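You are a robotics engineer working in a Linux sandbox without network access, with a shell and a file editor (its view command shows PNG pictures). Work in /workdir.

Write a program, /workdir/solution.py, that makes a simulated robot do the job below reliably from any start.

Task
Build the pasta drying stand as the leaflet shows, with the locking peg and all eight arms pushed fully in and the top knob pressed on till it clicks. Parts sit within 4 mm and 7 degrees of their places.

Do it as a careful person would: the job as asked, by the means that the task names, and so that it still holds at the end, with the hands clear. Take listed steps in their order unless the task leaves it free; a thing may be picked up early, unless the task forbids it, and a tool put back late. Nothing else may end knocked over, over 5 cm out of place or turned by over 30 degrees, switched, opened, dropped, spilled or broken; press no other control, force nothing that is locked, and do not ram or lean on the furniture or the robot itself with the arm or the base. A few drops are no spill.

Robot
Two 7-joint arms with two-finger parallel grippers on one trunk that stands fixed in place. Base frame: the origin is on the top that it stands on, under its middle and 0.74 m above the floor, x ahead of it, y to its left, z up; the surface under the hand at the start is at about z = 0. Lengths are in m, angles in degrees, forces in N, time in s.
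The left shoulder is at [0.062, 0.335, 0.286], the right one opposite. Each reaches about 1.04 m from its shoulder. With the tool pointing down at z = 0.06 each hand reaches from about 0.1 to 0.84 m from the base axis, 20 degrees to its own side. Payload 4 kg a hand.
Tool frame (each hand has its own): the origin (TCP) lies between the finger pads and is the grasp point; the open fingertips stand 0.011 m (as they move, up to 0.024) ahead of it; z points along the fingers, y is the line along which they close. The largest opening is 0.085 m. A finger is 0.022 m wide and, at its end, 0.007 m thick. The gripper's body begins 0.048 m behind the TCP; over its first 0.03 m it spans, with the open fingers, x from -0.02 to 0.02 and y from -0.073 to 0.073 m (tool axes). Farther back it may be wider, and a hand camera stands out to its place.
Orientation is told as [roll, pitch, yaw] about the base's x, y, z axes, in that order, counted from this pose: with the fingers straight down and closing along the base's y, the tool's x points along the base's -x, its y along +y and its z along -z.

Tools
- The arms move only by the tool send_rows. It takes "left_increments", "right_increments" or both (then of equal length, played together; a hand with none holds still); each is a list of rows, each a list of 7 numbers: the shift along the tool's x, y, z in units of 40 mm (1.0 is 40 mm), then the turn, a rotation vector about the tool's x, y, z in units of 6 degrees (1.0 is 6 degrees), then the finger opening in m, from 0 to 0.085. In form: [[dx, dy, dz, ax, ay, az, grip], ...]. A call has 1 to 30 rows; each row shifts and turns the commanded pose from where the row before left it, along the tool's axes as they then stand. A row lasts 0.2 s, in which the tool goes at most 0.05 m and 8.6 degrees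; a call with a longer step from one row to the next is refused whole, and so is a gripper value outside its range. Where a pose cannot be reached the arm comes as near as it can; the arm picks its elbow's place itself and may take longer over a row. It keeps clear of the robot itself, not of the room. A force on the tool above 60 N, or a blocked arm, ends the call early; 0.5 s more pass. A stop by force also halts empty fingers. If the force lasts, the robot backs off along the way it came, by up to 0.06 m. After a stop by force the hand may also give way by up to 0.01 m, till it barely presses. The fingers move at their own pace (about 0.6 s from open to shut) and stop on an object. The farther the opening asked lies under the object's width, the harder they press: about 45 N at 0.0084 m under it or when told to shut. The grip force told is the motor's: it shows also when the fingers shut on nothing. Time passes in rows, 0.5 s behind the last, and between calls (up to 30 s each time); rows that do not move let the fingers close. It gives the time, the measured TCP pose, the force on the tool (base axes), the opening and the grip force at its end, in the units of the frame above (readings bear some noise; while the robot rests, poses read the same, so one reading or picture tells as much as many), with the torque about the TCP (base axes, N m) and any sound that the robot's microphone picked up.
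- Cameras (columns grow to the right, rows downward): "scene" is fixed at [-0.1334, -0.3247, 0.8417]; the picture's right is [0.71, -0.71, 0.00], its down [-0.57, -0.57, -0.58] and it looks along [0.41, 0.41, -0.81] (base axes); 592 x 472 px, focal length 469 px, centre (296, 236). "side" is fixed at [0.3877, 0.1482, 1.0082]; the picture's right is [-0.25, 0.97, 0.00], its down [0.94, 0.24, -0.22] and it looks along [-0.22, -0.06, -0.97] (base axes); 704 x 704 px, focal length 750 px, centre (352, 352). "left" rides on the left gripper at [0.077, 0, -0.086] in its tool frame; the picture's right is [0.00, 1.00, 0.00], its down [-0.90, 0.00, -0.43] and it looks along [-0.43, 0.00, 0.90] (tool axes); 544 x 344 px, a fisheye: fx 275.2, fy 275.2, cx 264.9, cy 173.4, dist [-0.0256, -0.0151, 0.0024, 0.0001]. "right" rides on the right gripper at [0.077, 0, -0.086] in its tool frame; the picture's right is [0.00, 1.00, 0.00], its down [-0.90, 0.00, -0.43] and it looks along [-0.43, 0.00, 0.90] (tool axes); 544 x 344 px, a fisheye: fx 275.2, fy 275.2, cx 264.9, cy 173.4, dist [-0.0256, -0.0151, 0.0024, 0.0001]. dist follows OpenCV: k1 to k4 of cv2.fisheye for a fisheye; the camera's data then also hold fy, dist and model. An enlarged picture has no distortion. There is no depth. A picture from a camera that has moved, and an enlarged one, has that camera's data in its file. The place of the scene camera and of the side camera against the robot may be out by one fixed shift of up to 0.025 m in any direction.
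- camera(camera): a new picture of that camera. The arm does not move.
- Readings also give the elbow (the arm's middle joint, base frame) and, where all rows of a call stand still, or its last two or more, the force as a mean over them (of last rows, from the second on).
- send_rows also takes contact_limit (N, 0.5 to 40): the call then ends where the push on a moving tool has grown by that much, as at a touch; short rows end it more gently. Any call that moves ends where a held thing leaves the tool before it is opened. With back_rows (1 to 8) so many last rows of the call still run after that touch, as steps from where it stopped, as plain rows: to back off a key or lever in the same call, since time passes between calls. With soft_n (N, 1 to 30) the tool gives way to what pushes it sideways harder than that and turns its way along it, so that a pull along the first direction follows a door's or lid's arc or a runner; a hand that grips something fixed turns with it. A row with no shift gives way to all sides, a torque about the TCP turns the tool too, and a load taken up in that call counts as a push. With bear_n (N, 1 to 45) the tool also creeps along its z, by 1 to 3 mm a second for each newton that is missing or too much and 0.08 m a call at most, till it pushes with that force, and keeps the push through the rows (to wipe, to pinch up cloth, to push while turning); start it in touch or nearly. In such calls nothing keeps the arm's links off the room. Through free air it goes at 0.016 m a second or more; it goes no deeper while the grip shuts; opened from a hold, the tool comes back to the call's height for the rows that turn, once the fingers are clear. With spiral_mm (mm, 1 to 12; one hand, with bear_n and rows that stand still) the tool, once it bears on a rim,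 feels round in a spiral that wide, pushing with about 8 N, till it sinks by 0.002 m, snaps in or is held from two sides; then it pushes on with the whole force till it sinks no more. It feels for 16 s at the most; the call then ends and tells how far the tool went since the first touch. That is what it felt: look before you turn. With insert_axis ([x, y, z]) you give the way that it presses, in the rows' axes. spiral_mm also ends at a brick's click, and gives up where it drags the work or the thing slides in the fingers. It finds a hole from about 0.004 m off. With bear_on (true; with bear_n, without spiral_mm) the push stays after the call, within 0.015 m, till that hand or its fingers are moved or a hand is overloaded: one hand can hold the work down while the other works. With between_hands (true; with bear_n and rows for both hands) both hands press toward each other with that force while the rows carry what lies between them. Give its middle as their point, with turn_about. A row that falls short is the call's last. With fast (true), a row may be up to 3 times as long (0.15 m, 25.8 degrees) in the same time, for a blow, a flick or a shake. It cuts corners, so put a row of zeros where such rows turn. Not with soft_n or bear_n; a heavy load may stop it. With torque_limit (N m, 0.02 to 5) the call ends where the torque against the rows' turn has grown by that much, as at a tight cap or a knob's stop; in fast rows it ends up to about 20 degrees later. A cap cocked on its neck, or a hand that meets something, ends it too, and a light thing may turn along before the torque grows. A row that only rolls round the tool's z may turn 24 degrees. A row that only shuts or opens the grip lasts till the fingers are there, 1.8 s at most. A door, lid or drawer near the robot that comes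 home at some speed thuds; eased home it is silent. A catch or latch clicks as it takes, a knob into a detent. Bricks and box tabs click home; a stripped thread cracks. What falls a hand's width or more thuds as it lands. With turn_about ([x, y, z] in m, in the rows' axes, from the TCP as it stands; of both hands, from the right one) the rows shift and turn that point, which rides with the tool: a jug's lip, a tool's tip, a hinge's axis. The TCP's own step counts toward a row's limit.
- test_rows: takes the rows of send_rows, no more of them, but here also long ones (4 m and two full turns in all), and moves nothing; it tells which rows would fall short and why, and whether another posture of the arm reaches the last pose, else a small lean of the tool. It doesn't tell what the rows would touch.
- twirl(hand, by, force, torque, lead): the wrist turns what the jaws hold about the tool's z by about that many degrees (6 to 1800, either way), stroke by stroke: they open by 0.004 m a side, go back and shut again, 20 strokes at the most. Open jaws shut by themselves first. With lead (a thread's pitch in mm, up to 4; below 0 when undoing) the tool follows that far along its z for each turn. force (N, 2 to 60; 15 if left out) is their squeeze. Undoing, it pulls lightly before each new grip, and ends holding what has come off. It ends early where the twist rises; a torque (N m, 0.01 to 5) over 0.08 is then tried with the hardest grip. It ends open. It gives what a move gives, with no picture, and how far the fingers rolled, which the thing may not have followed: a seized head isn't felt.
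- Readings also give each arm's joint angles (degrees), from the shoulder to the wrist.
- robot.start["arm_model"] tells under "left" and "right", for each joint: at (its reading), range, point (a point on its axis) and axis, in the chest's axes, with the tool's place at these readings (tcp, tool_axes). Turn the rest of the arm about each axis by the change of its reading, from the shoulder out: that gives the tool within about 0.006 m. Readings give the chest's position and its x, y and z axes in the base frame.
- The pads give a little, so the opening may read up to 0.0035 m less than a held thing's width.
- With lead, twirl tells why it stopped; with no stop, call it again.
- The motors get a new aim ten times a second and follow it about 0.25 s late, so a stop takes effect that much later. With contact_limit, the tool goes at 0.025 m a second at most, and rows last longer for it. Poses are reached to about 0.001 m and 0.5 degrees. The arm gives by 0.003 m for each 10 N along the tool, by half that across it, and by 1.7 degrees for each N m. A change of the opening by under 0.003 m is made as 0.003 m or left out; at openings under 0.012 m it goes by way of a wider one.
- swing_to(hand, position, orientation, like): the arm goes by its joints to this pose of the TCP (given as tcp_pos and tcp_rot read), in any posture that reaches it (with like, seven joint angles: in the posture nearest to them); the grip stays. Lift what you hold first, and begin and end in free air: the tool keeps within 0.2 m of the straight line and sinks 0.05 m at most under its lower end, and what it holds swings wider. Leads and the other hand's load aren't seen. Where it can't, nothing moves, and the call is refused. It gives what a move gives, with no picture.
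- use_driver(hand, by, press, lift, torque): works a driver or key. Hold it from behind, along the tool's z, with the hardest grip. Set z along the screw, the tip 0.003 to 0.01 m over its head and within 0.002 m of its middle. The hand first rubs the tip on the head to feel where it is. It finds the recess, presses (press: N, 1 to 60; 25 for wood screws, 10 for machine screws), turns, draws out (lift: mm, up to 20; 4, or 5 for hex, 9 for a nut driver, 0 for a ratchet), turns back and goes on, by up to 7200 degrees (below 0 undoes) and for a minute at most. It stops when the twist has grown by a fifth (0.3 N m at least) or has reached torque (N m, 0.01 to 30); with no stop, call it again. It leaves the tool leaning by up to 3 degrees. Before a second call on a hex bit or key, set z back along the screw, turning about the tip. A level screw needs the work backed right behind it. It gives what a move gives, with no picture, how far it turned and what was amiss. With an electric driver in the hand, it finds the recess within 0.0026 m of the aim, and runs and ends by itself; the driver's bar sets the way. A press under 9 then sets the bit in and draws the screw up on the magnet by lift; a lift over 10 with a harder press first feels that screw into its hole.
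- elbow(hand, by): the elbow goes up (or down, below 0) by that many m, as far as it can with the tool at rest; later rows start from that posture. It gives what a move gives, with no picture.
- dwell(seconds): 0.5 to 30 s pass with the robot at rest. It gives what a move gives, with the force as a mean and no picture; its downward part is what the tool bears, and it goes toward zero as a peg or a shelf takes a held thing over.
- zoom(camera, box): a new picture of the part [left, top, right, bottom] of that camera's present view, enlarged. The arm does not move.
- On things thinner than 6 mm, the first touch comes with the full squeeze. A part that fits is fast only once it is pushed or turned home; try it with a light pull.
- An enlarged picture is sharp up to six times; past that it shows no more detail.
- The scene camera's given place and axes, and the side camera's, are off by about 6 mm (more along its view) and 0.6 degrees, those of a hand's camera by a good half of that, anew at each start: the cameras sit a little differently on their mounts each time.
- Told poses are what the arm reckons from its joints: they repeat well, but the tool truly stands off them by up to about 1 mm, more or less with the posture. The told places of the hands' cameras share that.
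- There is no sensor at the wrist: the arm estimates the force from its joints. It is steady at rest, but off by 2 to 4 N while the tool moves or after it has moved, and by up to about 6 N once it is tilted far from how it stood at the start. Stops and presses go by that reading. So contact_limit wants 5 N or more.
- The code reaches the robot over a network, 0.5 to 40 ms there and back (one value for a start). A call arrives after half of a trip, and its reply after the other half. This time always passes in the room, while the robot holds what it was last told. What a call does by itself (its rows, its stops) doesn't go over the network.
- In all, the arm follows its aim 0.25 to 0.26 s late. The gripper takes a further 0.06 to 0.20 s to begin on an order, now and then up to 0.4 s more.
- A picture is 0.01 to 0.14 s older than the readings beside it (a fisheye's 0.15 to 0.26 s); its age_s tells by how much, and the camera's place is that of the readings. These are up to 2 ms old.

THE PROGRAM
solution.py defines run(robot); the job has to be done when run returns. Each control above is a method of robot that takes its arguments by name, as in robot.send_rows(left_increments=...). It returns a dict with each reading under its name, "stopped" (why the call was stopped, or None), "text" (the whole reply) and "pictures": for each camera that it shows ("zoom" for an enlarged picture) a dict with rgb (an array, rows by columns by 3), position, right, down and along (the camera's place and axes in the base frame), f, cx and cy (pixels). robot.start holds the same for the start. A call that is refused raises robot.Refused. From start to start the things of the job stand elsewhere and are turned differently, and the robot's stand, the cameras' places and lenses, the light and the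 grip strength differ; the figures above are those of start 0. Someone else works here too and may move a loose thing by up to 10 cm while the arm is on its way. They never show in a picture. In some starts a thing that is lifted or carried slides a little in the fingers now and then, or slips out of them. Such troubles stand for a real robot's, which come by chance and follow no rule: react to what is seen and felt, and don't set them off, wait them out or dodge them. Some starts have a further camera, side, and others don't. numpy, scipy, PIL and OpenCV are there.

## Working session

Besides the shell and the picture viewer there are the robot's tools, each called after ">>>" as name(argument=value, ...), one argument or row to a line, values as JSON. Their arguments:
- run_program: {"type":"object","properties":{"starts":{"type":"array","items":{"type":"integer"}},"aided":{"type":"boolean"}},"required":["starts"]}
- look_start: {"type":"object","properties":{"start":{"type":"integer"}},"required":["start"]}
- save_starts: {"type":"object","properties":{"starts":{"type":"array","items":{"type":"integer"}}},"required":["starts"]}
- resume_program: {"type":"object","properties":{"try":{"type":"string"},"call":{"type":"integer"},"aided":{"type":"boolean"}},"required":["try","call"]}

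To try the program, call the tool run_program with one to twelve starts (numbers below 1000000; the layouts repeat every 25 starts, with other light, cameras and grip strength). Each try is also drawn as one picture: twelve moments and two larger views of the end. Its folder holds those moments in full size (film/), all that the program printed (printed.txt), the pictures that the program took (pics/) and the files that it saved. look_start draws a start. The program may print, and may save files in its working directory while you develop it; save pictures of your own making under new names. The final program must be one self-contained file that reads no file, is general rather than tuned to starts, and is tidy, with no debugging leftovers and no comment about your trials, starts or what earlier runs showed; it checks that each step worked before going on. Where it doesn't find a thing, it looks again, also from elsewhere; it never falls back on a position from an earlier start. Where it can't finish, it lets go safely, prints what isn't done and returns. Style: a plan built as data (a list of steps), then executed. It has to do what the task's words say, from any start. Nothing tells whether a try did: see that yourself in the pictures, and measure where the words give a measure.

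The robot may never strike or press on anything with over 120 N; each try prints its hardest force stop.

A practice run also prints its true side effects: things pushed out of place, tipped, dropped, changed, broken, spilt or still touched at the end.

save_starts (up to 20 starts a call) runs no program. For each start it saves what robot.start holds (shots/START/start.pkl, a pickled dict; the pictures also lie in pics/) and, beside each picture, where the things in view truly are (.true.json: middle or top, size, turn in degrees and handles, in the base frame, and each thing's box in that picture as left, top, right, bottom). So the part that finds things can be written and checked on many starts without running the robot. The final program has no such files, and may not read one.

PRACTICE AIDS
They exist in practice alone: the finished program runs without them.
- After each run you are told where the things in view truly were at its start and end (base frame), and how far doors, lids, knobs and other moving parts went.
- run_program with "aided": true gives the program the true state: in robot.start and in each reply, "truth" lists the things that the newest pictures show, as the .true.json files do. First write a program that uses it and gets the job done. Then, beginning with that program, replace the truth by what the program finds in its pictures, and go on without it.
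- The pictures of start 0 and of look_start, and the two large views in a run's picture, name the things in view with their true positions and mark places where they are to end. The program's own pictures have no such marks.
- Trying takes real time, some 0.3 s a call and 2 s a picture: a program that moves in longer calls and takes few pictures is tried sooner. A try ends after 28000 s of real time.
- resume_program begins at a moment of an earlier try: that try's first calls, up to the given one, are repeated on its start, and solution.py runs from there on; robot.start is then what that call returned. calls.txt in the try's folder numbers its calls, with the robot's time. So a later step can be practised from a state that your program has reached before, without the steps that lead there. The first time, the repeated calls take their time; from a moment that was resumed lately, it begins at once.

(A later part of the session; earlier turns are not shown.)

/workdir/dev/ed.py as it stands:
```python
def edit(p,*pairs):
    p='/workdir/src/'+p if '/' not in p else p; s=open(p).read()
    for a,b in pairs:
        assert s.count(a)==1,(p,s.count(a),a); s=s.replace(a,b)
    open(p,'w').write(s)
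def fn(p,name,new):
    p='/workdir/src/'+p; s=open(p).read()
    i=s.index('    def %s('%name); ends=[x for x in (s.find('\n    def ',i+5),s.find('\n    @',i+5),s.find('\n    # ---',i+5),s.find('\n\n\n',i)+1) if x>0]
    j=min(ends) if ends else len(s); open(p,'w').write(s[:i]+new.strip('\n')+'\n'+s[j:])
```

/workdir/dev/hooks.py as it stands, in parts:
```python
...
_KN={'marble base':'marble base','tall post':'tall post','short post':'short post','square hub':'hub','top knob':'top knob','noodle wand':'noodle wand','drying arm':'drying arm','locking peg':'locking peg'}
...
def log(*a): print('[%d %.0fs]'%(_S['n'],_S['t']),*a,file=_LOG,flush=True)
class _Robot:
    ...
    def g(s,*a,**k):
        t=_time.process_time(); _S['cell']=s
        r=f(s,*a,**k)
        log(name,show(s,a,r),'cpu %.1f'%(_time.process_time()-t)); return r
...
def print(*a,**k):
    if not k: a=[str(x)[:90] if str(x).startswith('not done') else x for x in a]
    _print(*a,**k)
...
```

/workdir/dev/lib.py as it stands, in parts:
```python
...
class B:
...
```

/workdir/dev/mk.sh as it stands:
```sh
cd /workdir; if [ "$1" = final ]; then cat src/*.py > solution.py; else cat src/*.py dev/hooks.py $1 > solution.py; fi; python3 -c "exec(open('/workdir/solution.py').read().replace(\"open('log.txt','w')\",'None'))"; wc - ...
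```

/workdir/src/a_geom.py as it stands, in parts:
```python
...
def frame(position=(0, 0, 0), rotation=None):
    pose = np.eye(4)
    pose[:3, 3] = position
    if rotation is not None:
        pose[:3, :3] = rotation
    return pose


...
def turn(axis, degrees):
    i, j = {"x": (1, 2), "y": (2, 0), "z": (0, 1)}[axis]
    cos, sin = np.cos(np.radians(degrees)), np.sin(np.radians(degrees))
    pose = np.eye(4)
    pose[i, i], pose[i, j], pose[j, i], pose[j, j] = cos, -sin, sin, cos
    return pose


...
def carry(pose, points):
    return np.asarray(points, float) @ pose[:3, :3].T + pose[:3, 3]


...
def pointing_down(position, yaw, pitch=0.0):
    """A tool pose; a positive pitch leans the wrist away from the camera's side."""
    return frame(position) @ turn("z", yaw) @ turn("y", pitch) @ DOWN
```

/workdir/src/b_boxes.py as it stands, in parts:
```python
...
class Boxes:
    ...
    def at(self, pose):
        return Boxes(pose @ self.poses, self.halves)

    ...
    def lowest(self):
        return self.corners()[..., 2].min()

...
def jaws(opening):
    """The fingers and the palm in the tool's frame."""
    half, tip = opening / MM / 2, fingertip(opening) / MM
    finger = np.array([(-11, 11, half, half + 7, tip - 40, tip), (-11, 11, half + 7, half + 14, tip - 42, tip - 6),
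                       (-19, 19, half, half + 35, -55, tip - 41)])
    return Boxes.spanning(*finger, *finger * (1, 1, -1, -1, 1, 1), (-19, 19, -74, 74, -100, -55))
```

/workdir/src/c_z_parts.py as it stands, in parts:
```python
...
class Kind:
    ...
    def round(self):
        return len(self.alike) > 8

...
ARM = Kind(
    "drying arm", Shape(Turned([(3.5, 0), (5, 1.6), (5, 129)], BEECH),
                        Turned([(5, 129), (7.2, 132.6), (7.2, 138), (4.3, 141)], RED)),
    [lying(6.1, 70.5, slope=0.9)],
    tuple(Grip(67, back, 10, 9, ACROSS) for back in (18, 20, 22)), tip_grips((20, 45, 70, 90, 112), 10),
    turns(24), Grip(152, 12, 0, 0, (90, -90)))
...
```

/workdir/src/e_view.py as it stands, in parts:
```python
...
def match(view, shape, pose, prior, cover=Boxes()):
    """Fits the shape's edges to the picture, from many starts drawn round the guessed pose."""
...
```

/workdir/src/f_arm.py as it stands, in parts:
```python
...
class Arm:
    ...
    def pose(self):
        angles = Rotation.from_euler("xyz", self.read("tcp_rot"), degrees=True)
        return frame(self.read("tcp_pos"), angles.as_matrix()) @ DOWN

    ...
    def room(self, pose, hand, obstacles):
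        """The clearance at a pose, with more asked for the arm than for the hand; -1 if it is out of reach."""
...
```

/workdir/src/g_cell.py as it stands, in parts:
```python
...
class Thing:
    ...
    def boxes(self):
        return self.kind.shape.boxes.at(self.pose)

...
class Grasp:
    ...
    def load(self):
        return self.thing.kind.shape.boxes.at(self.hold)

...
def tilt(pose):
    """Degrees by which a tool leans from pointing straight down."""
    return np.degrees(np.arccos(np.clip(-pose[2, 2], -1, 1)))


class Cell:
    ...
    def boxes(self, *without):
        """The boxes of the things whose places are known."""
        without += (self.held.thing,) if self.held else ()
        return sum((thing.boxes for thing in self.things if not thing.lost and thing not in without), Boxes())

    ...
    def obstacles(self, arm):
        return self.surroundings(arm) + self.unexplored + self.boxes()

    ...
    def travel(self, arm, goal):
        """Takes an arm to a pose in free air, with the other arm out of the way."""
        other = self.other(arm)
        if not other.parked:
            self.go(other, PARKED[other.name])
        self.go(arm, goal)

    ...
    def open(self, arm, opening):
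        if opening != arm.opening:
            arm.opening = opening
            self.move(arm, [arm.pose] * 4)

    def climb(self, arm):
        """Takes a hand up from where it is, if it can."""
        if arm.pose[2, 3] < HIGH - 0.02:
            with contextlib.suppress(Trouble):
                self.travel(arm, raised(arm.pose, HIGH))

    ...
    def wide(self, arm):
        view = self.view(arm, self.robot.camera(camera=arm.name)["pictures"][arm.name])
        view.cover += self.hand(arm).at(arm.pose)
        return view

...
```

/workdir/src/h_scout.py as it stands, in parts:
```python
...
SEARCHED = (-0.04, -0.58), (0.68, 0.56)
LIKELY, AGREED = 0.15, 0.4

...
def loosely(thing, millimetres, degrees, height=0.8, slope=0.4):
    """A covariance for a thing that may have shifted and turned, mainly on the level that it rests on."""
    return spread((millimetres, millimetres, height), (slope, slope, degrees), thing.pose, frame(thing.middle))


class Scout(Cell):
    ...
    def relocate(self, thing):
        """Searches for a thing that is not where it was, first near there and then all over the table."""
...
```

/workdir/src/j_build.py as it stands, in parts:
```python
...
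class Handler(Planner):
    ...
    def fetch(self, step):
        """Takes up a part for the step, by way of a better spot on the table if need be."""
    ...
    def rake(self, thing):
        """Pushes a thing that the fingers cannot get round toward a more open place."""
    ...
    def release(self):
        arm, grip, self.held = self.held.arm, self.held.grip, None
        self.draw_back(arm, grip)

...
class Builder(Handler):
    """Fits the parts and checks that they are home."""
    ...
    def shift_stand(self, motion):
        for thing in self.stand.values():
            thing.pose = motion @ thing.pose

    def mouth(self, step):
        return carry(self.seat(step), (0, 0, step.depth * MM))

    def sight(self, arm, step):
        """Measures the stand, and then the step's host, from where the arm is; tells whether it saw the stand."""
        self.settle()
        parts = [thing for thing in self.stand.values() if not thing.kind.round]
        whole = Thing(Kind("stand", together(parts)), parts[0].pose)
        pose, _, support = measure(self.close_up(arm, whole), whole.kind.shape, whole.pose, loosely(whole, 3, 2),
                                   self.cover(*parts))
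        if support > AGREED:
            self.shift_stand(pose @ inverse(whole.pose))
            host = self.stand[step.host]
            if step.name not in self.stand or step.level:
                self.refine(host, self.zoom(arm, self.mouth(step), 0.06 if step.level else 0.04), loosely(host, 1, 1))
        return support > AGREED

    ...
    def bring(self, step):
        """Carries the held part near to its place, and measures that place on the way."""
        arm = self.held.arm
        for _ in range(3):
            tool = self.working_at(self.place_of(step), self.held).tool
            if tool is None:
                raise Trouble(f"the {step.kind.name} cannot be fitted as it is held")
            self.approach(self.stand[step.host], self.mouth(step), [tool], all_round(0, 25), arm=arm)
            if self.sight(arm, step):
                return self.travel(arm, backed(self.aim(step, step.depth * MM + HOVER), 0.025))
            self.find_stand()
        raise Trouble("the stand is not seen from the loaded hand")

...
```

>>> resume_program(
  try="027_start9",
  call=75,
  aided=true,
)

```text
start 9: the program ran to its end; ended at 646 s after 243 calls; force stops 0; side effects: none; picture: runs/030_start9/film.png
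truly, at the start (base frame, m): marble base middle [0.275, 0.093, 0.034], turned -88.0 degrees; tall post middle [0.399, 0.244, 0.087], turned -86.0 degrees; locking peg middle [0.341, -0.413, 0.021], turned -154.0 degrees; square hub middle [0.189, 0.222, 0.014], turned -83.0 degrees; drying arm middle [0.224, -0.185, 0.021], turned -154.0 degrees; drying arm middle [0.239, -0.214, 0.021], turned -154.0 degrees; drying arm middle [0.253, -0.243, 0.021], turned -154.0 degrees; drying arm middle [0.267, -0.271, 0.021], turned -154.0 degrees; square hub middle [0.24, 0.363, 0.014], turned -66.0 degrees; drying arm middle [0.281, -0.3, 0.021], turned -154.0 degrees; drying arm middle [0.296, -0.329, 0.021], turned -154.0 degrees; drying arm middle [0.31, -0.357, 0.021], turned -154.0 degrees; drying arm middle [0.324, -0.386, 0.021], turned -154.0 degrees; short post middle [0.374, 0.352, 0.043], turned -112.0 degrees; noodle wand middle [0.441, 0.324, 0.062], turned -106.0 degrees; top knob middle [0.391, 0.189, 0.014], turned -60.0 degrees
truly, at the end (base frame, m): marble base middle [0.275, 0.093, 0.034], turned -88.0 degrees; tall post middle [0.275, 0.093, 0.111], turned -88.0 degrees; locking peg middle [0.275, 0.046, 0.05], turned -91.0 degrees; square hub middle [0.189, 0.222, 0.014], turned -83.0 degrees; drying arm middle [0.279, 0.012, 0.16], turned -88.0 degrees; drying arm middle [0.239, -0.214, 0.021], turned -154.0 degrees; drying arm middle [0.253, -0.243, 0.021], turned -154.0 degrees; drying arm middle [0.267, -0.271, 0.021], turned -154.0 degrees; square hub middle [0.275, 0.093, 0.163], turned 92.0 degrees; drying arm middle [0.281, -0.3, 0.021], turned -154.0 degrees; drying arm middle [0.296, -0.329, 0.021], turned -154.0 degrees; drying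 arm middle [0.31, -0.357, 0.021], turned -154.0 degrees; drying arm middle [0.324, -0.386, 0.021], turned -154.0 degrees; short post middle [0.374, 0.352, 0.043], turned -112.0 degrees; noodle wand middle [0.234, 0.144, 0.08], turned 107.0 degrees; top knob middle [0.391, 0.189, 0.014], turned -60.0 degrees
fit the locking peg: dev: put it aside
fit the lower arm 1: dev: put it aside
calls 318 real 594 cpu 39
```

```bash
cd /workdir; grep -E "=====|TROUBLE|whereabouts|relocate|find_stand|set_down|plan |look_over|group|Trace|Error" runs/030_start9/log.txt | cut -c1-200 | head -70
```

```text
[75 0s] ===== fit the wand
[75 0s] plan ('wand', array([441., 324.,  62.]), ('left', 'grip', 0, 'tilt 0', 'cost 0.4'), None) cpu 1.5
[88 251s]   measure group5 1 sup 0.08 d [-2.6  2.   0.2] [-0.1  0.1 -3.8] sd [0.6 0.5 0.6] 
[96 270s] whereabouts [[275.0, 95.0, 36.0], [225.0, 80.0, 36.0], [212.0, 85.0, 36.0]] cpu 2.7
[98 276s]   measure group5 1 sup 0.66 d [ 1.3 -0.3  0.1] [-0.2 -0.  -1. ] sd [0.5 0.5 0.5] 
[100 281s]   measure group5 2 sup 0.65 d [ 1.6 -0.1  0.1] [-0.1 -0.1 -1.1] sd [0.3 0.3 0.3] 
[100 281s] relocate ('', '') cpu 4.6
[100 281s] find_stand ('', '') cpu 4.6
[102 286s]   measure group5 1 sup 0.48 d [-0.   0.1  0.6] [ 0.2 -0.1 -0.2] sd [0.4 0.4 0.4] 
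[115 298s]   measure group5 1 sup 0.48 d [1.1 0.9 0.7] [ 0.2 -0.1  0.1] sd [0.4 0.4 0.4] 
[129 312s]   measure group5 1 sup 0.56 d [-0.   0.4  0.5] [ 0.2 -0.2  0.1] sd [0.5 0.5 0.4] 
[130 312s] look_over ('wand', array([-0.05,  0.06,  0.78]), 'true out', '1.9', 'yaw -0.0') cpu 0.1
[130 312s] ===== fit the tall post
[130 312s] plan ('tall post', array([399., 244.,  86.]), ('left', 'grip', 0, 'tilt 0', 'cost 0.2'), None) cpu 0.7
[139 329s]   measure group5 1 sup 0.48 d [-0.3 -0.  -0.4] [-0.5  0.2  0. ] sd [0.5 0.5 0.5] 
[153 345s]   measure group9 1 sup 0.75 d [-0.1 -0.2  0.1] [0.  0.  0.1] sd [0.5 0.5 0.5] 
[154 345s] look_over ('tall post', array([ 0.12, -0.05, -0.44]), 'true out', '2.0', 'yaw 0.0') cpu 0.1
[154 345s] ===== fit the locking peg
[154 345s] plan ('locking peg', array([ 338., -414.,   20.]), ('right', 'grip', 1, 'tilt 15', 'cost 1.9'), None) cpu 1.2
[162 365s] TROUBLE dev: put it aside
[171 382s] set_down ('', '') cpu 0.4
[171 382s] plan ('locking peg', array([ 500., -327.,    6.]), ('right', 'grip', 2, 'tilt 3', 'cost 2.5'), None) cpu 1.3
[180 404s]   measure group9 1 sup 0.59 d [0.9 0.2 0.9] [-0.2 -0.  -1. ] sd [0.5 0.7 0.4] 
[196 420s]   measure group9 1 sup 0.55 d [-0.6 -0.4  1.3] [-0.3  0.   1.4] sd [0.5 0.5 0.5] 
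[198 420s] look_over ('locking peg', array([-0.58,  0.84,  1.73]), 'true out', '2.0', 'yaw -0.2') cpu 0.2
[208 446s]   measure group9 1 sup 0.67 d [-0.7  0.2  0.6] [-0.2  0.2 -0.2] sd [0.6 0.5 0.5] 
[210 446s] look_over ('locking peg', array([-0.82,  0.3 ,  0.48]), 'true out', '0.7', 'yaw -0.5') cpu 0.5
[210 446s] ===== fit the lower hub
[210 446s] plan ('lower hub', array([240., 363.,  14.]), ('right', 'grip', 0, 'tilt 15', 'cost 1.1'), None) cpu 1.2
[223 483s]   measure group9 1 sup 0.12 d [ 3.8  1.3 -0.1] [ 0.4 -0.7 -3.5] sd [0.6 0.7 0.7] 
[234 515s] whereabouts [[276.0, 83.0, 100.0]] cpu 7.1
[236 527s]   measure group14 1 sup 0.71 d [ 1.1 -0.2  1.1] [ 0.   0.3 -0.7] sd [0.5 0.5 0.5] 
[238 532s]   measure group14 2 sup 0.68 d [1.4 0.1 0.5] [-0.   0.  -0.8] sd [0.4 0.3 0.3] 
[238 532s] relocate ('', '') cpu 10.0
[238 532s] find_stand ('', '') cpu 10.0
[242 546s]   measure group9 1 sup 0.61 d [ 1.  -0.4 -0.3] [-0.1 -0.2  0. ] sd [0.5 0.5 0.5] 
[256 563s]   measure group16 1 sup 0.61 d [-1.  -1.5  0.3] [-0.3 -0.1  0. ] sd [0.5 0.5 0.4] 
[257 563s] look_over ('lower hub', array([0.28, 0.27, 0.01]), 'true out', '-0.5', 'yaw -0.3') cpu 0.2
[257 563s] ===== fit the lower arm 1
[257 563s] plan ('lower arm 1', array([ 224., -185.,   20.]), ('left', 'grip', 0, 'tilt 0', 'cost 0.8'), None) cpu 2.0
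[270 595s]   measure group16 1 sup 0.67 d [-0.6  1.8 -0.6] [-0.2  0.  -0.1] sd [0.5 0.5 0.5] 
[283 606s] TROUBLE dev: put it aside
[291 618s] set_down ('', '') cpu 0.4
[291 618s] plan ('lower arm 1', array([ 380., -116.,    6.]), ('left', 'grip', 1, 'tilt 1', 'cost 1.4'), None) cpu 1.1
[299 632s]   measure group16 1 sup 0.70 d [-0.8 -0.2 -0.3] [-0.2  0.3  0. ] sd [0.5 0.5 0.5] 
[316 646s]   measure group16 1 sup 0.69 d [1.2 0.4 0.3] [-0.1  0.1 -0.4] sd [0.5 0.5 0.5] 
[318 646s] look_over ('lower arm 1', array([-0.24,  0.27,  0.31]), 'true out', '-0.0', 'yaw 0.4') cpu 0.2
[318 646s] ===== fit the lower arm 2
```

```bash
cd /workdir && cat > /tmp/sup.py <<'E'
import re,glob,collections,numpy as np,sys
G=collections.defaultdict(list); B=collections.defaultdict(list)
for f in sorted(glob.glob('runs/0[2-9]*/log.txt')):
    if f<'runs/021' or '029_' in f: continue
    for l in open(f):
        m=re.match(r'\[(\d+).*measure (.+?) (\d+) sup ([\d.]+)(?:.* err \[(.*?)\])?',l)
        if not m: continue
        e=np.linalg.norm([float(x) for x in m[5].split()]) if m[5] else 0
        (G if e<5 else B)[m[2] if not m[2].startswith('group') or m[2] in('group5',) else 'group'].append((float(m[4]),f[5:-8],m[1]))
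for k in G:
    v=sorted(G[k]); print(k,len(v),'pct',np.percentile([x[0] for x in v],[1,5,25,50]).round(2),'low',[x for x in v if x[0]>.2][:4])
    w=sorted(B[k])[::-1]; print('    wrong',len(w),w[:5])
E
python3 /tmp/sup.py
```

```text
marble base 56 pct [0.35 0.42 0.5  0.56] low [(0.33, '030_start9', '140'), (0.36, '027_start9', '112'), (0.41, '027_start12', '114'), (0.43, '022_start0', '152')]
    wrong 7 [(0.69, '024_start4', '20'), (0.67, '021_start8', '20'), (0.63, '026_start6', '22'), (0.62, '027_start6', '22'), (0.6, '025_start6', '21')]
group 617 pct [0.15 0.25 0.61 0.66] low [(0.21, '022_start2', '56'), (0.22, '022_start1', '59'), (0.22, '022_start10', '59'), (0.23, '022_start0', '58')]
    wrong 0 []
tall post 255 pct [0.42 0.5  0.62 0.69] low [(0.36, '026_start9', '434'), (0.38, '026_start6', '197'), (0.41, '030_start9', '188'), (0.42, '021_start8', '168')]
    wrong 58 [(0.4, '025_start6', '215'), (0.4, '025_start6', '205'), (0.39, '025_start6', '217'), (0.37, '025_start6', '468'), (0.36, '025_start6', '386')]
top knob 108 pct [0.43 0.61 0.7  0.74] low [(0.4, '024_start4', '605'), (0.42, '024_start4', '607'), (0.6, '023_start10', '519'), (0.61, '027_start6', '529')]
    wrong 0 []
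short post 120 pct [0.58 0.59 0.62 0.66] low [(0.48, '027_start12', '473'), (0.58, '027_start6', '515'), (0.58, '027_start9', '311'), (0.58, '027_start9', '311')]
    wrong 8 [(0.17, '024_start5', '445'), (0.17, '024_start5', '445'), (0.16, '024_start5', '469'), (0.16, '024_start5', '463'), (0.15, '024_start5', '445')]
hub 676 pct [0.48 0.57 0.65 0.7 ] low [(0.35, '027_start6', '281'), (0.4, '021_start7', '284'), (0.42, '026_start6', '440'), (0.45, '021_start8', '456')]
    wrong 51 [(0.42, '026_start9', '723'), (0.42, '022_start0', '236'), (0.37, '026_start9', '857'), (0.37, '026_start9', '539'), (0.37, '026_start9', '503')]
noodle wand 111 pct [0.19 0.49 0.7  0.76] low [(0.22, '026_start9', '223'), (0.47, '021_start7', '101'), (0.49, '025_start6', '158'), (0.49, '025_start6', '161')]
    wrong 26 [(0.79, '024_start5', '129'), (0.57, '024_start5', '136'), (0.43, '025_start6', '177'), (0.4, '026_start9', '330'), (0.4, '025_start6', '166')]
group5 65 pct [0.34 0.48 0.57 0.63] low [(0.48, '027_start9', '111'), (0.48, '030_start9', '102'), (0.48, '030_start9', '115'), (0.48, '030_start9', '139')]
    wrong 0 []
locking peg 163 pct [0.56 0.61 0.65 0.67] low [(0.54, '022_start2', '215'), (0.55, '023_start1', '152'), (0.56, '022_start0', '169'), (0.57, '021_start7', '130')]
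    wrong 3 [(0.67, '022_start0', '570'), (0.55, '023_start1', '545'), (0.52, '023_start1', '541')]
drying arm 667 pct [0.63 0.65 0.7  0.72] low [(0.61, '024_start5', '559'), (0.62, '023_start2', '594'), (0.62, '024_start5', '559'), (0.62, '024_start5', '559')]
    wrong 1 [(0.4, '021_start8', '569')]
leaflet 122 pct [0.1  0.12 0.22 0.26] low [(0.21, '023_start10', '60'), (0.21, '023_start3', '57'), (0.21, '024_start4', '56'), (0.21, '025_start6', '60')]
    wrong 0 []
```

```bash
cd /workdir && cat dev/show.py | head -30; python3 dev/show.py 027_start9 111 112
```

```text
# usage: show.py RUN n n n-m ...   (magenta: guess, cyan: fit)
from base import *
rec=record(sys.argv[1]); want=set()
for a in sys.argv[2:]:
    x=list(map(int,a.split('-'))); want|=set(range(x[0],x[-1]+1))
ims=[picture(r,k) for r in rec if r['n'] in want for k in range(len(r['views'])) if len(r['views'])<5]
sheet(ims,'/tmp/a.png',3 if len(ims)<7 else 4,size=None if len(ims)<7 else (440,440))
the stand is built
calls 555 real 101 cpu 99
```

View /tmp/a.png

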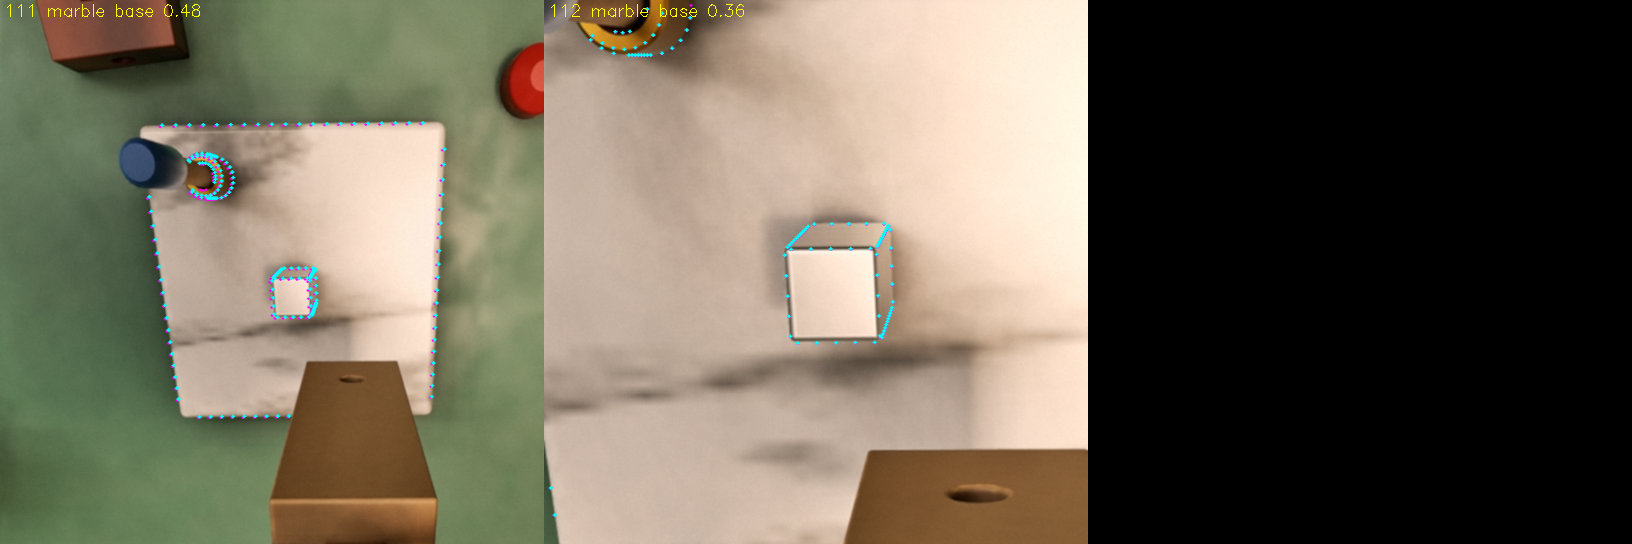

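```bash
cd /workdir/dev && cat > /tmp/e.py <<'E'
from ed import *
edit('h_scout.py',('LIKELY, AGREED = 0.15, 0.4','LIKELY, FAINT, AGREED = 0.15, 0.33, 0.4'))
edit('j_build.py',
('''        if support > AGREED:
            self.shift_stand(pose''','''        if support > FAINT:
            self.shift_stand(pose'''),
('''loosely(host, 1, 1))
        return support > AGREED''','''loosely(host, 1, 1))
        return support > FAINT'''),
('''        for _ in range(3):
            tool = self.working_at''','''        for yaw in (0, 0, 40, -40):
            tool = self.working_at'''),
('self.mouth(step), [tool], all_round','self.mouth(step), [turn("z", yaw) @ tool], all_round'))
E
PYTHONPATH=. python3 /tmp/e.py; cd ..; cat > /tmp/toss.py <<'E'
_mount=Builder.mount
def _toss(b,step):
    T=_S.setdefault('tossed',set()); g=_S.setdefault('g',np.random.default_rng(int(abs(b.things[0].pose[0,3])*1e6)))
    if step.name not in T and (not step.kind is ARM or step.name in('lower arm 2','upper arm 3')):
        T.add(step.name); b.fetch(step); arm,thing=b.held.arm,b.held.thing
        spots=b.spots(thing,b.boxes()); p=spots[0][:3,3]
        for k in range(40):
            tool=pointing_down((0,0,0),g.random()*360,(g.choice([-1,1])*g.uniform(35,75)) if not step.level else 0); L=b.held.load.at(tool)
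            tool=frame((*(p[:2]-carry(tool@b.held.hold,thing.kind.shape.middle)[:2]),.035-min(L.lowest(),jaws(.085).at(tool).lowest())))@tool
            if arm.room(tool,jaws(.085)+b.held.load,b.obstacles(arm))>.012:
                try: b.travel(arm,tool); break
                except Trouble: pass
        b.release(); thing.lost=True; b.climb(arm); b.wide(arm)
        log('DROP',step.name,'tilt %.0f'%tilt(tool),p,'TRUTH',[(t['centre'],t['yaw'],t['tilt']) for t in _S['truth'] if _KN.get(t['name'])==thing.kind.name and not any(np.linalg.norm(o.middle-t['centre'])<.005 for o in b.things if o is not thing)])
        b.relocate(thing)
        if g.random()<.5: b.rake(thing)
    return _mount(b,step)
Builder.mount=_toss
_S['drops']={}
E
sh dev/mk.sh /tmp/toss.py
```

```text
2107 solution.py
```

>>> run_program(
  starts=[11,12],
  aided=true,
)

```text
start 11: the program ran to its end; ended at 15536 s after 4646 calls; force stops 0; side effects: pt arm3 on the floor; picture: runs/031_start11/film.png
truly, at the start (base frame, m): marble base middle [0.317, 0.082, 0.034], turned -92.0 degrees; tall post middle [0.491, 0.174, 0.087], turned -54.0 degrees; locking peg middle [0.397, -0.455, 0.021], turned -163.0 degrees; square hub middle [0.183, 0.245, 0.014], turned -91.0 degrees; drying arm middle [0.321, -0.211, 0.021], turned -163.0 degrees; drying arm middle [0.33, -0.242, 0.021], turned -163.0 degrees; drying arm middle [0.339, -0.272, 0.021], turned -163.0 degrees; drying arm middle [0.348, -0.303, 0.021], turned -163.0 degrees; square hub middle [0.181, 0.326, 0.014], turned -76.0 degrees; drying arm middle [0.358, -0.333, 0.021], turned -163.0 degrees; drying arm middle [0.367, -0.364, 0.021], turned -163.0 degrees; drying arm middle [0.376, -0.395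, 0.021], turned -163.0 degrees; drying arm middle [0.385, -0.425, 0.021], turned -163.0 degrees; short post middle [0.405, 0.252, 0.043], turned -75.0 degrees; noodle wand middle [0.496, 0.268, 0.062], turned -110.0 degrees; top knob middle [0.254, 0.217, 0.014], turned -74.0 degrees
truly, at the end (base frame, m): marble base middle [0.296, 0.105, 0.034], turned -131.0 degrees; tall post middle [0.296, 0.105, 0.111], turned -128.0 degrees; locking peg middle [0.263, 0.067, 0.049], turned -131.0 degrees; square hub middle [0.296, 0.105, 0.237], turned 100.0 degrees; drying arm middle [0.25, 0.037, 0.159], turned -123.0 degrees; drying arm middle [0.363, 0.06, 0.159], turned -33.0 degrees; drying arm middle [0.454, 0.533, -0.734], turned -59.0 degrees; drying arm middle [0.23, 0.161, 0.158], turned 139.0 degrees; square hub middle [0.296, 0.105, 0.163], turned -127.0 degrees; drying arm middle [0.314, 0.026, 0.233], turned -77.0 degrees; drying arm middle [0.153, 0.101, 0.006], turned -143.0 degrees; drying arm middle [0.209, 0.358, 0.006], turned 25.0 degrees; drying arm middle [0.361, 0.1, 0.029], turned -35.0 degrees; short post middle [0.296, 0.105, 0.22], turned 143.0 degrees; noodle wand middle [0.3, 0.171, 0.08], turned 97.0 degrees; top knob middle [0.15, 0.147, 0.014], turned -52.0 degrees
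ing arm cannot be found
check the upper arm 1: the drying arm cannot be found
DEV SKIP check the upper arm 1
check the upper arm 2: the upper arm 2 is not in its place
check the upper arm 2: the drying arm cannot be found
check the upper arm 2: the drying arm cannot be found
looking from elsewhere: the left arm has no clear way
looking from elsewhere: the left arm has no clear way
looking from elsewhere: the left arm has no clear way
looking from elsewhere: the left arm has no clear way
looking from elsewhere: the left arm has no clear way
looking from elsewhere: the left arm has no clear way
check the upper arm 2: the drying arm cannot be found
looking from elsewhere: the left arm has no clear way
looking from elsewhere: the left arm has no clear way
looking from elsewhere: the left arm has no clear way
looking from elsewhere: the left arm has no clear way
looking from elsewhere: the left arm has no clear way
looking from elsewhere: the left arm has no clear way
looking from elsewhere: the left arm has no clear way
looking from elsewhere: the left arm has no clear way
looking from elsewhere: the left arm has no clear way
check the upper arm 2: the drying arm cannot be found
check the upper arm 2: the drying arm cannot be found
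DEV SKIP check the upper arm 2
check the upper arm 3: no camera can get a view of the drying arm
check the upper arm 3: no camera can get a view of the drying arm
check the upper arm 3: no camera can get a view of the drying arm
check the upper arm 3: no camera can get a view of the drying arm
check the upper arm 3: no camera can get a view of the drying arm
check the upper arm 3: no camera can get a view of the drying arm
DEV SKIP check the upper arm 3
check the upper arm 4: no camera can get a view of the drying arm
check the upper arm 4: no camera can get a view of the drying arm
check the upper arm 4: no camera can get a view of the drying arm
check the upper arm 4: no camera can get a view of the drying arm
check the upper arm 4: no camera can get a view of the drying arm
check the upper arm 4: no camera can get a view of the drying arm
DEV SKIP check the upper arm 4
take the hands away: the left arm has no clear way
take the hands away: the left arm has no clear way
take the hands away: the left arm has no clear way
take the hands away: the left arm has no clear way
take the hands away: the left arm has no clear way
take the hands away: the left arm has no clear way
not done: take the hands away
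calls 4646 real 18558 cpu 3809

start 12: the program ran to its end; ended at 3414 s after 1318 calls; force stops 0; side effects: none; picture: runs/031_start12/film.png
truly, at the start (base frame, m): marble base middle [0.296, 0.09, 0.034], turned -87.0 degrees; tall post middle [0.399, 0.212, 0.087], turned -104.0 degrees; locking peg middle [0.298, -0.346, 0.021], turned -156.0 degrees; square hub middle [0.155, 0.196, 0.014], turned -97.0 degrees; drying arm middle [0.192, -0.113, 0.021], turned -156.0 degrees; drying arm middle [0.205, -0.142, 0.021], turned -156.0 degrees; drying arm middle [0.218, -0.172, 0.021], turned -156.0 degrees; drying arm middle [0.231, -0.201, 0.021], turned -156.0 degrees; square hub middle [0.198, 0.305, 0.014], turned -118.0 degrees; drying arm middle [0.244, -0.23, 0.021], turned -156.0 degrees; drying arm middle [0.257, -0.259, 0.021], turned -156.0 degrees; drying arm middle [0.27, -0.288, 0.021], turned -156.0 degrees; drying arm middle [0.283, -0.318, 0.021], turned -156.0 degrees; short post middle [0.281, 0.362, 0.043], turned -113.0 degrees; noodle wand middle [0.393, 0.283, 0.062], turned -116.0 degrees; top knob middle [0.305, 0.248, 0.014], turned -76.0 degrees
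truly, at the end (base frame, m): marble base middle [0.296, 0.09, 0.034], turned -87.0 degrees; tall post middle [0.296, 0.09, 0.111], turned 93.0 degrees; locking peg middle [0.296, 0.042, 0.05], turned -89.0 degrees; square hub middle [0.296, 0.09, 0.237], turned -132.0 degrees; drying arm middle [0.301, 0.008, 0.16], turned -87.0 degrees; drying arm middle [0.377, 0.096, 0.16], turned 5.0 degrees; drying arm middle [0.291, 0.17, 0.161], turned 93.0 degrees; drying arm middle [0.215, 0.086, 0.161], turned -177.0 degrees; square hub middle [0.296, 0.089, 0.163], turned -87.0 degrees; drying arm middle [0.357, 0.036, 0.234], turned -42.0 degrees; drying arm middle [0.35, 0.151, 0.234], turned 49.0 degrees; drying arm middle [0.237, 0.145, 0.234], turned 137.0 degrees; drying arm middle [0.242, 0.03, 0.235], turned -132.0 degrees; short post middle [0.296, 0.09, 0.22], turned 93.0 degrees; noodle wand middle [0.318, -0.106, 0.007], turned -156.0 degrees; top knob middle [0.296, 0.09, 0.265], turned -71.0 degrees
fit the wand: the noodle wand cannot be found
fit the wand: the noodle wand cannot be found
fit the wand: the noodle wand cannot be found
fit the wand: the noodle wand cannot be found
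fit the wand: the noodle wand cannot be found
fit the wand: the noodle wand cannot be found
DEV SKIP fit the wand
the stand is built
calls 1318 real 4463 cpu 628
```

```bash
cd /workdir; for r in 031_start11 031_start12; do echo == $r; grep -E " DROP |TROUBLE|SKIPPED|rake|Trace|Error|plan .*array\(\[ ?0" runs/$r/log.txt | cut -c1-180 | awk '{k=$0; sub(/^\[[^]]*\] /,"",k); if(k!=p) print; p=k}' | head -60; done
```

```text
== 031_start11
[94 266s] DROP wand tilt 53 [ 0.14 -0.1   0.  ] TRUTH [([0.192, -0.081, 0.007], 101.0, 88)]
[140 412s] TROUBLE the noodle wand cannot be found
[192 556s] TROUBLE the left arm has no clear way
[193 556s] DROP tall post tilt 39 [ 0.2 -0.1  0. ] TRUTH [([0.266, -0.061, 0.019], 93.0, 90)]
[193 556s] TROUBLE the left arm has no clear way
[260 755s] TROUBLE the right arm has no clear way
[272 789s] DROP locking peg tilt 0 [ 0.15 -0.1   0.  ] TRUTH [([0.146, -0.095, 0.006], -67.0, 3)]
[311 924s] rake [185.52 -70.06   6.2 ] cpu 9.9
[358 1022s] DROP lower hub tilt 43 [ 0.2 -0.1  0. ] TRUTH [([0.189, -0.106, 0.014], 15.0, 0)]
[438 1177s] DROP lower arm 2 tilt 0 [ 0.13 -0.1   0.  ] TRUTH [([0.13, -0.098, 0.006], 110.0, 2)]
[553 1405s] TROUBLE the left arm has no clear way
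[554 1405s] DROP short post tilt 57 [ 0.2 -0.1  0. ] TRUTH [([0.21, -0.088, 0.017], 112.0, 90)]
[554 1405s] TROUBLE the left arm has no clear way
[589 1536s] rake [ 182.7  -120.71   17.  ] cpu 18.6
[628 1617s] DROP upper hub tilt 53 [ 0.2 -0.1  0. ] TRUTH [([0.168, -0.09, 0.014], -118.0, 0)]
[667 1751s] rake [ 163.44 -139.3    14.  ] cpu 11.3
[766 1913s] DROP upper arm 3 tilt 0 [ 0.13 -0.1   0.  ] TRUTH [([0.323, 0.208, 0.019], 82.0, 33), ([0.382, -0.42, 0.024], -152.0, 5)]
[847 2069s] TROUBLE the right arm has no clear way
[850 2098s] DROP top knob tilt 52 [ 0.23 -0.4   0.  ] TRUTH [([0.162, 0.198, 0.014], -81.0, 88)]
[850 2098s] TROUBLE the right arm has no clear way
[936 2384s] TROUBLE the top knob cannot be found
[1341 3638s] SKIPPED fit the top knob
[1346 3655s] TROUBLE the locking peg is not in its place
[1436 3958s] TROUBLE the locking peg cannot be found
[1517 4253s] TROUBLE the left arm fell short by 7 mm
[1526 4290s] TROUBLE the left arm fell short by 6 mm
[1529 4300s] TROUBLE the locking peg cannot be found
[1776 5150s] SKIPPED check the locking peg
[1783 5171s] TROUBLE the lower arm 1 is not in its place
[1820 5297s] TROUBLE the left arm fell short by 8 mm
[1858 5439s] TROUBLE the left arm has no clear way
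[1876 5520s] rake [145.81 180.28   6.1 ] cpu 22.0
[1885 5572s] TROUBLE the left arm has no clear way
[1892 5595s] rake [145.84 180.24   6.1 ] cpu 22.5
[1902 5650s] TROUBLE the left arm has no clear way
[1909 5673s] rake [145.99 180.21   6.1 ] cpu 22.9
[1918 5726s] TROUBLE the left arm has no clear way
[1925 5749s] rake [145.95 180.18   6.1 ] cpu 22.8
[1925 5749s] TROUBLE the drying arm cannot be taken the right way
[1934 5801s] TROUBLE the left arm has no clear way
[1941 5824s] rake [145.73 180.35   6.1 ] cpu 22.5
[1950 5872s] TROUBLE the left arm has no clear way
[1957 5894s] rake [146.07 180.25   6.1 ] cpu 20.7
[1966 5942s] TROUBLE the left arm has no clear way
[1973 5964s] rake [145.96 180.22   6.1 ] cpu 21.7
[1983 6020s] TROUBLE the left arm has no clear way
[1990 6044s] rake [145.83 180.24   6.1 ] cpu 23.8
[1990 6044s] TROUBLE the drying arm cannot be taken the right way
[1999 6097s] TROUBLE the left arm has no clear way
[2006 6123s] rake [145.87 180.18   6.1 ] cpu 25.9
[2016 6179s] TROUBLE the left arm has no clear way
[2023 6203s] rake [146.09 180.28   6.1 ] cpu 23.5
[2032 6256s] TROUBLE the left arm has no clear way
[2039 6281s] rake [146.02 180.26   6.1 ] cpu 24.4
[2048 6334s] TROUBLE the left arm has no clear way
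[2057 6366s] rake [145.8  179.94   6.1 ] cpu 18.4
[2057 6366s] TROUBLE the drying arm cannot be taken the right way
[2058 6389s] TROUBLE the left arm has no clear way
[2085 6496s] rake [145.88 180.06   6.1 ] cpu 16.2
[2086 6517s] TROUBLE the left arm has no clear way
== 031_start12
[82 242s] TROUBLE the left arm has no clear way
[87 260s] DROP wand tilt 37 [ 0.29 -0.06  0.  ] TRUTH [([0.318, -0.106, 0.007], -156.0, 88)]
[87 260s] TROUBLE the left arm has no clear way
[154 476s] TROUBLE the noodle wand cannot be found
[514 1642s] SKIPPED fit the wand
[527 1680s] TROUBLE the right arm fell short by 8 mm
[528 1680s] DROP tall post tilt 44 [0.47 0.18 0.  ] TRUTH [([0.401, 0.189, 0.019], 52.0, 90)]
[545 1756s] plan ('tall post', array([401., 189.,  19.]), ('left', 'grip', 2, 'tilt 0', 'cost 8.6'), array([0.47, 0.1 , 0.02])) cpu 2.7
[603 1892s] DROP locking peg tilt 0 [0.42 0.18 0.  ] TRUTH [([0.416, 0.177, 0.006], 77.0, 18)]
[661 2027s] TROUBLE the right arm fell short by 40 mm
[662 2027s] DROP lower hub tilt 44 [0.47 0.18 0.  ] TRUTH [([0.542, 0.155, 0.014], -95.0, 0)]
[702 2165s] rake [513.37 216.6   14.  ] cpu 12.8
[785 2302s] DROP lower arm 2 tilt 0 [0.4  0.18 0.  ] TRUTH [([0.408, 0.168, 0.019], 43.0, 139)]
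[820 2407s] rake [446.78 122.05   6.1 ] cpu 11.4
[820 2407s] plan ('lower arm 2', array([447., 122.,   6.]), ('right', 'grip', 22, 'tilt 6', 'cost 8.2'), array([0.23, 0.2 , 0.  ])) cpu 8.7
[938 2604s] DROP short post tilt 37 [0.47 0.21 0.  ] TRUTH [([0.275, 0.371, 0.043], -112.0, 0)]
[990 2725s] DROP upper hub tilt 36 [0.2  0.27 0.  ] TRUTH [([0.156, 0.198, 0.014], -95.0, 0)]
[1026 2857s] rake [102.34 184.77  14.  ] cpu 11.5
[1123 3007s] DROP upper arm 3 tilt 0 [0.13 0.27 0.  ] TRUTH [([0.261, -0.274, 0.025], -125.0, 3)]
[1218 3215s] DROP top knob tilt 47 [0.5  0.21 0.  ] TRUTH [([0.437, 0.257, 0.014], -149.0, 0)]
```

```bash
cd /workdir; cat > /tmp/when.py <<'E'
import pickle,sys,numpy as np
f=open(f'runs/{sys.argv[1]}/replies.pkl','rb'); st=pickle.load(f); n=0; last=None
while n<int(sys.argv[2]):
    name,kw,r=pickle.load(f); n+=1
    if isinstance(r,str): continue
    for t in r.get('truth') or []:
        if t['name']=='marble base':
            k=(t['centre'],t['yaw'])
            if last is None or np.abs(np.subtract(k[0],last[0])).max()>.0015 or abs(k[1]-last[1])>1.5: print(n,name,k); last=k
E
python3 /tmp/when.py 031_start11 1400; sed -n '/^\[836 /,/^\[872 /p' runs/031_start11/log.txt | cut -c1-220
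```

```text
1 send_rows ([0.317, 0.082, 0.034], -92.0)
1339 send_rows ([0.314, 0.073, 0.034], -107.0)
1340 send_rows ([0.305, 0.069, 0.034], -114.0)
```

```bash
cd /workdir && cat > /tmp/calls.py <<'E'
import pickle,sys,numpy as np
f=open(f'runs/{sys.argv[1]}/replies.pkl','rb'); st=pickle.load(f); n=0; a,b=map(int,sys.argv[2:4])
while n<b:
    name,kw,r=pickle.load(f); n+=1
    if n<a or isinstance(r,str): continue
    if name in('zoom','camera'): print(n,name); continue
    h='left' if 'left_increments' in kw or kw.get('hand')=='left' else 'right'
    print(n,name,h,len(kw.get(h+'_increments',[])),r[h+'_tcp_pos'],r[h+'_tcp_rot'],'q',np.round(r[h+'_joint angles']).astype(int).tolist(),'F',r[h+'_wrist_force'],r['stopped'] or '',r.get('heard',''))
E
python3 /tmp/calls.py 031_start11 1330 1342; grep -E "^\[(84[0-9]|85[0-9]|86[0-9]|87[0-9]|88[0-9]|13[23][0-9]|134[01]) " runs/031_start11/log.txt | cut -c1-200 | head -40
```

```text
1330 zoom
1331 send_rows left 2 [0.1405, 0.1621, 0.1644] [0.1, 0.1, -119.8] q [62, -4, -2, 141, 0, 42, -124] F [-0.1, -3.4, 1.6]  
1332 zoom
1333 send_rows left 30 [0.1792, 0.1775, 0.2839] [0.1, -0.1, 85.2] q [103, -20, 35, 124, 12, 74, 22] F [1.5, -1.8, 1.7]  
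1334 send_rows left 20 [0.1994, 0.1916, 0.2137] [-0.1, 0.4, -9.8] q [140, -37, 59, 134, 33, 71, 90] F [1.6, -1.5, 1.8]  
1335 zoom
1336 send_rows left 30 [0.156, 0.1702, 0.2835] [0.0, -0.1, 147.1] q [85, -17, 18, 124, 5, 72, -36] F [-0.1, -2.4, -0.5]  
1337 send_rows left 21 [0.1286, 0.1647, 0.1639] [-0.1, -0.1, -120.0] q [62, -4, -4, 142, -1, 43, -126] F [1.6, -2.3, 2.9]  
1338 zoom
1339 send_rows left 30 [0.229, 0.2067, 0.1317] [13.2, -5.6, 136.2] q [31, 12, 11, 136, -17, 44, 38] F [0.6, -0.3, 8.3]  
1340 send_rows left 24 [0.2948, 0.2875, 0.0974] [-0.1, 24.8, 60.1] q [-17, 26, -4, 131, -24, 44, 153] F [2.1, -1.2, 1.7]  
1341 zoom
1342 send_rows left 30 [0.3588, 0.1509, 0.2996] [9.2, -4.0, 129.4] q [17, 12, -10, 95, -5, 80, 25] F [1.1, -0.6, 1.2]  
[843 2062s]   measure top knob 1 sup 0.67 d [ 0.5 -0.8  0.2] [ 0.1 -0.1 -0. ] sd [0.4 0.5 0.3] err [-0.5  0.5  0.2] tilt 0
[845 2066s]     send_rows right {'contact_limit': 12.0} [0.2525, 0.2223, 0.0308] F [0.7, 1.1, 2.1] op 0.04 
[847 2069s] TROUBLE the right arm has no clear way
[847 2069s] TROUBLE the right arm has no clear way
[847 2069s] TROUBLE the right arm has no clear way
[847 2069s] TROUBLE the right arm has no clear way
[847 2069s] TROUBLE the right arm has no clear way
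[847 2069s] TROUBLE the right arm has no clear way
[847 2069s] TROUBLE the right arm has no clear way
[849 2098s] TROUBLE the right arm has no clear way
[849 2098s] TROUBLE the right arm has no clear way
[850 2098s] DROP top knob tilt 52 [ 0.23 -0.4   0.  ] TRUTH [([0.162, 0.198, 0.014], -81.0, 88)]
[850 2098s] TROUBLE the right arm has no clear way
[850 2098s] TROUBLE the right arm has no clear way
[851 2104s] TROUBLE the right arm has no clear way
[860 2133s] whereabouts [[162.0, 198.0, 14.0], [157.0, 197.0, 14.0], [160.0, 198.0, 14.0], [156.0, 179.0, 14.0], [169.0, 213.0, 14.0]] cpu 4.3
[862 2144s]   measure top knob 1 sup 0.35 d [-2.1  1.2  3.1] [-0.2  6.4  0. ] sd [0.4 0.5 1.5] err [ 0.4  0.8 -3. ] tilt 88
[866 2159s]   measure top knob 1 sup 0.38 d [1.4 2.7 0.3] [ 5.7  4.8 -0. ] sd [2.3 0.5 0.4] err [-6.3 -1.2 -2.3] tilt 88
[868 2161s]   measure top knob 1 sup 0.32 d [-2.7 -1.1 -0.3] [1.4 2.2 0. ] sd [0.5 0.4 1.7] err [ 0.5  0.4 -0.3] tilt 88
[872 2177s]   measure top knob 1 sup 0.10 d [-1.   5.5 -2.7] [3.3 2.1 0. ] sd [3.5 0.7 1. ] err [-11.7 -20.    0.7] tilt 88
[874 2181s]     swing_to left {} [0.2154, 0.2841, 0.3599] F [2.0, 0.4, 1.3] op 0.0852 
[885 2207s]     swing_to right {} [0.2797, -0.4505, 0.3595] F [-0.2, 1.8, 0.8] op 0.0852 
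[1326 3574s] whereabouts [[160.0, 198.0, 14.0], [160.0, 198.0, 14.0], [159.0, 196.0, 14.0], [174.0, 184.0, 14.0], [156.0, 179.0, 14.0]] cpu 13.0
[1328 3597s]     swing_to left {} [0.1403, 0.1627, 0.3599] F [2.9, -1.6, 1.9] op 0.0852 
[1330 3600s]   measure top knob 1 sup 0.18 d [-2.2  2.1  2.2] [-0.9 -1.9  0. ] sd [0.4 0.5 1.7] err [-1.3  3.   2.2] tilt 88
[1332 3601s]   measure top knob 1 sup 0.43 d [ 2.8 -0.8 -1.8] [-3.4  0.5 -0. ] sd [0.4 0.4 1.4] err [0.9 0.3 1.8] tilt 88
[1335 3613s]   measure top knob 2 sup 0.33 d [ 2.6 -0.6 -1.2] [-2.8  1.  -0. ] sd [0.3 0.3 1.2] err [0.8 0.2 1.2] tilt 88
[1338 3626s]   measure top knob 1 sup 0.08 d [-0.3  0.1  0. ] [-2.2 -0.6 -0. ] sd [3.2 0.8 0.4] err [ 11.1 -14.5   0.7] tilt 88
[1341 3638s]   measure top knob 1 sup 0.00 d [-0.9  2.   0.1] [0.5 0.3 0. ] sd [0.9 1.1 3.2] err [92.1 16.5  0.1] tilt 88
[1341 3638s] TROUBLE the top knob cannot be found
[1341 3638s] SKIPPED fit the top knob
[1341 3638s] ===== check the locking peg
```

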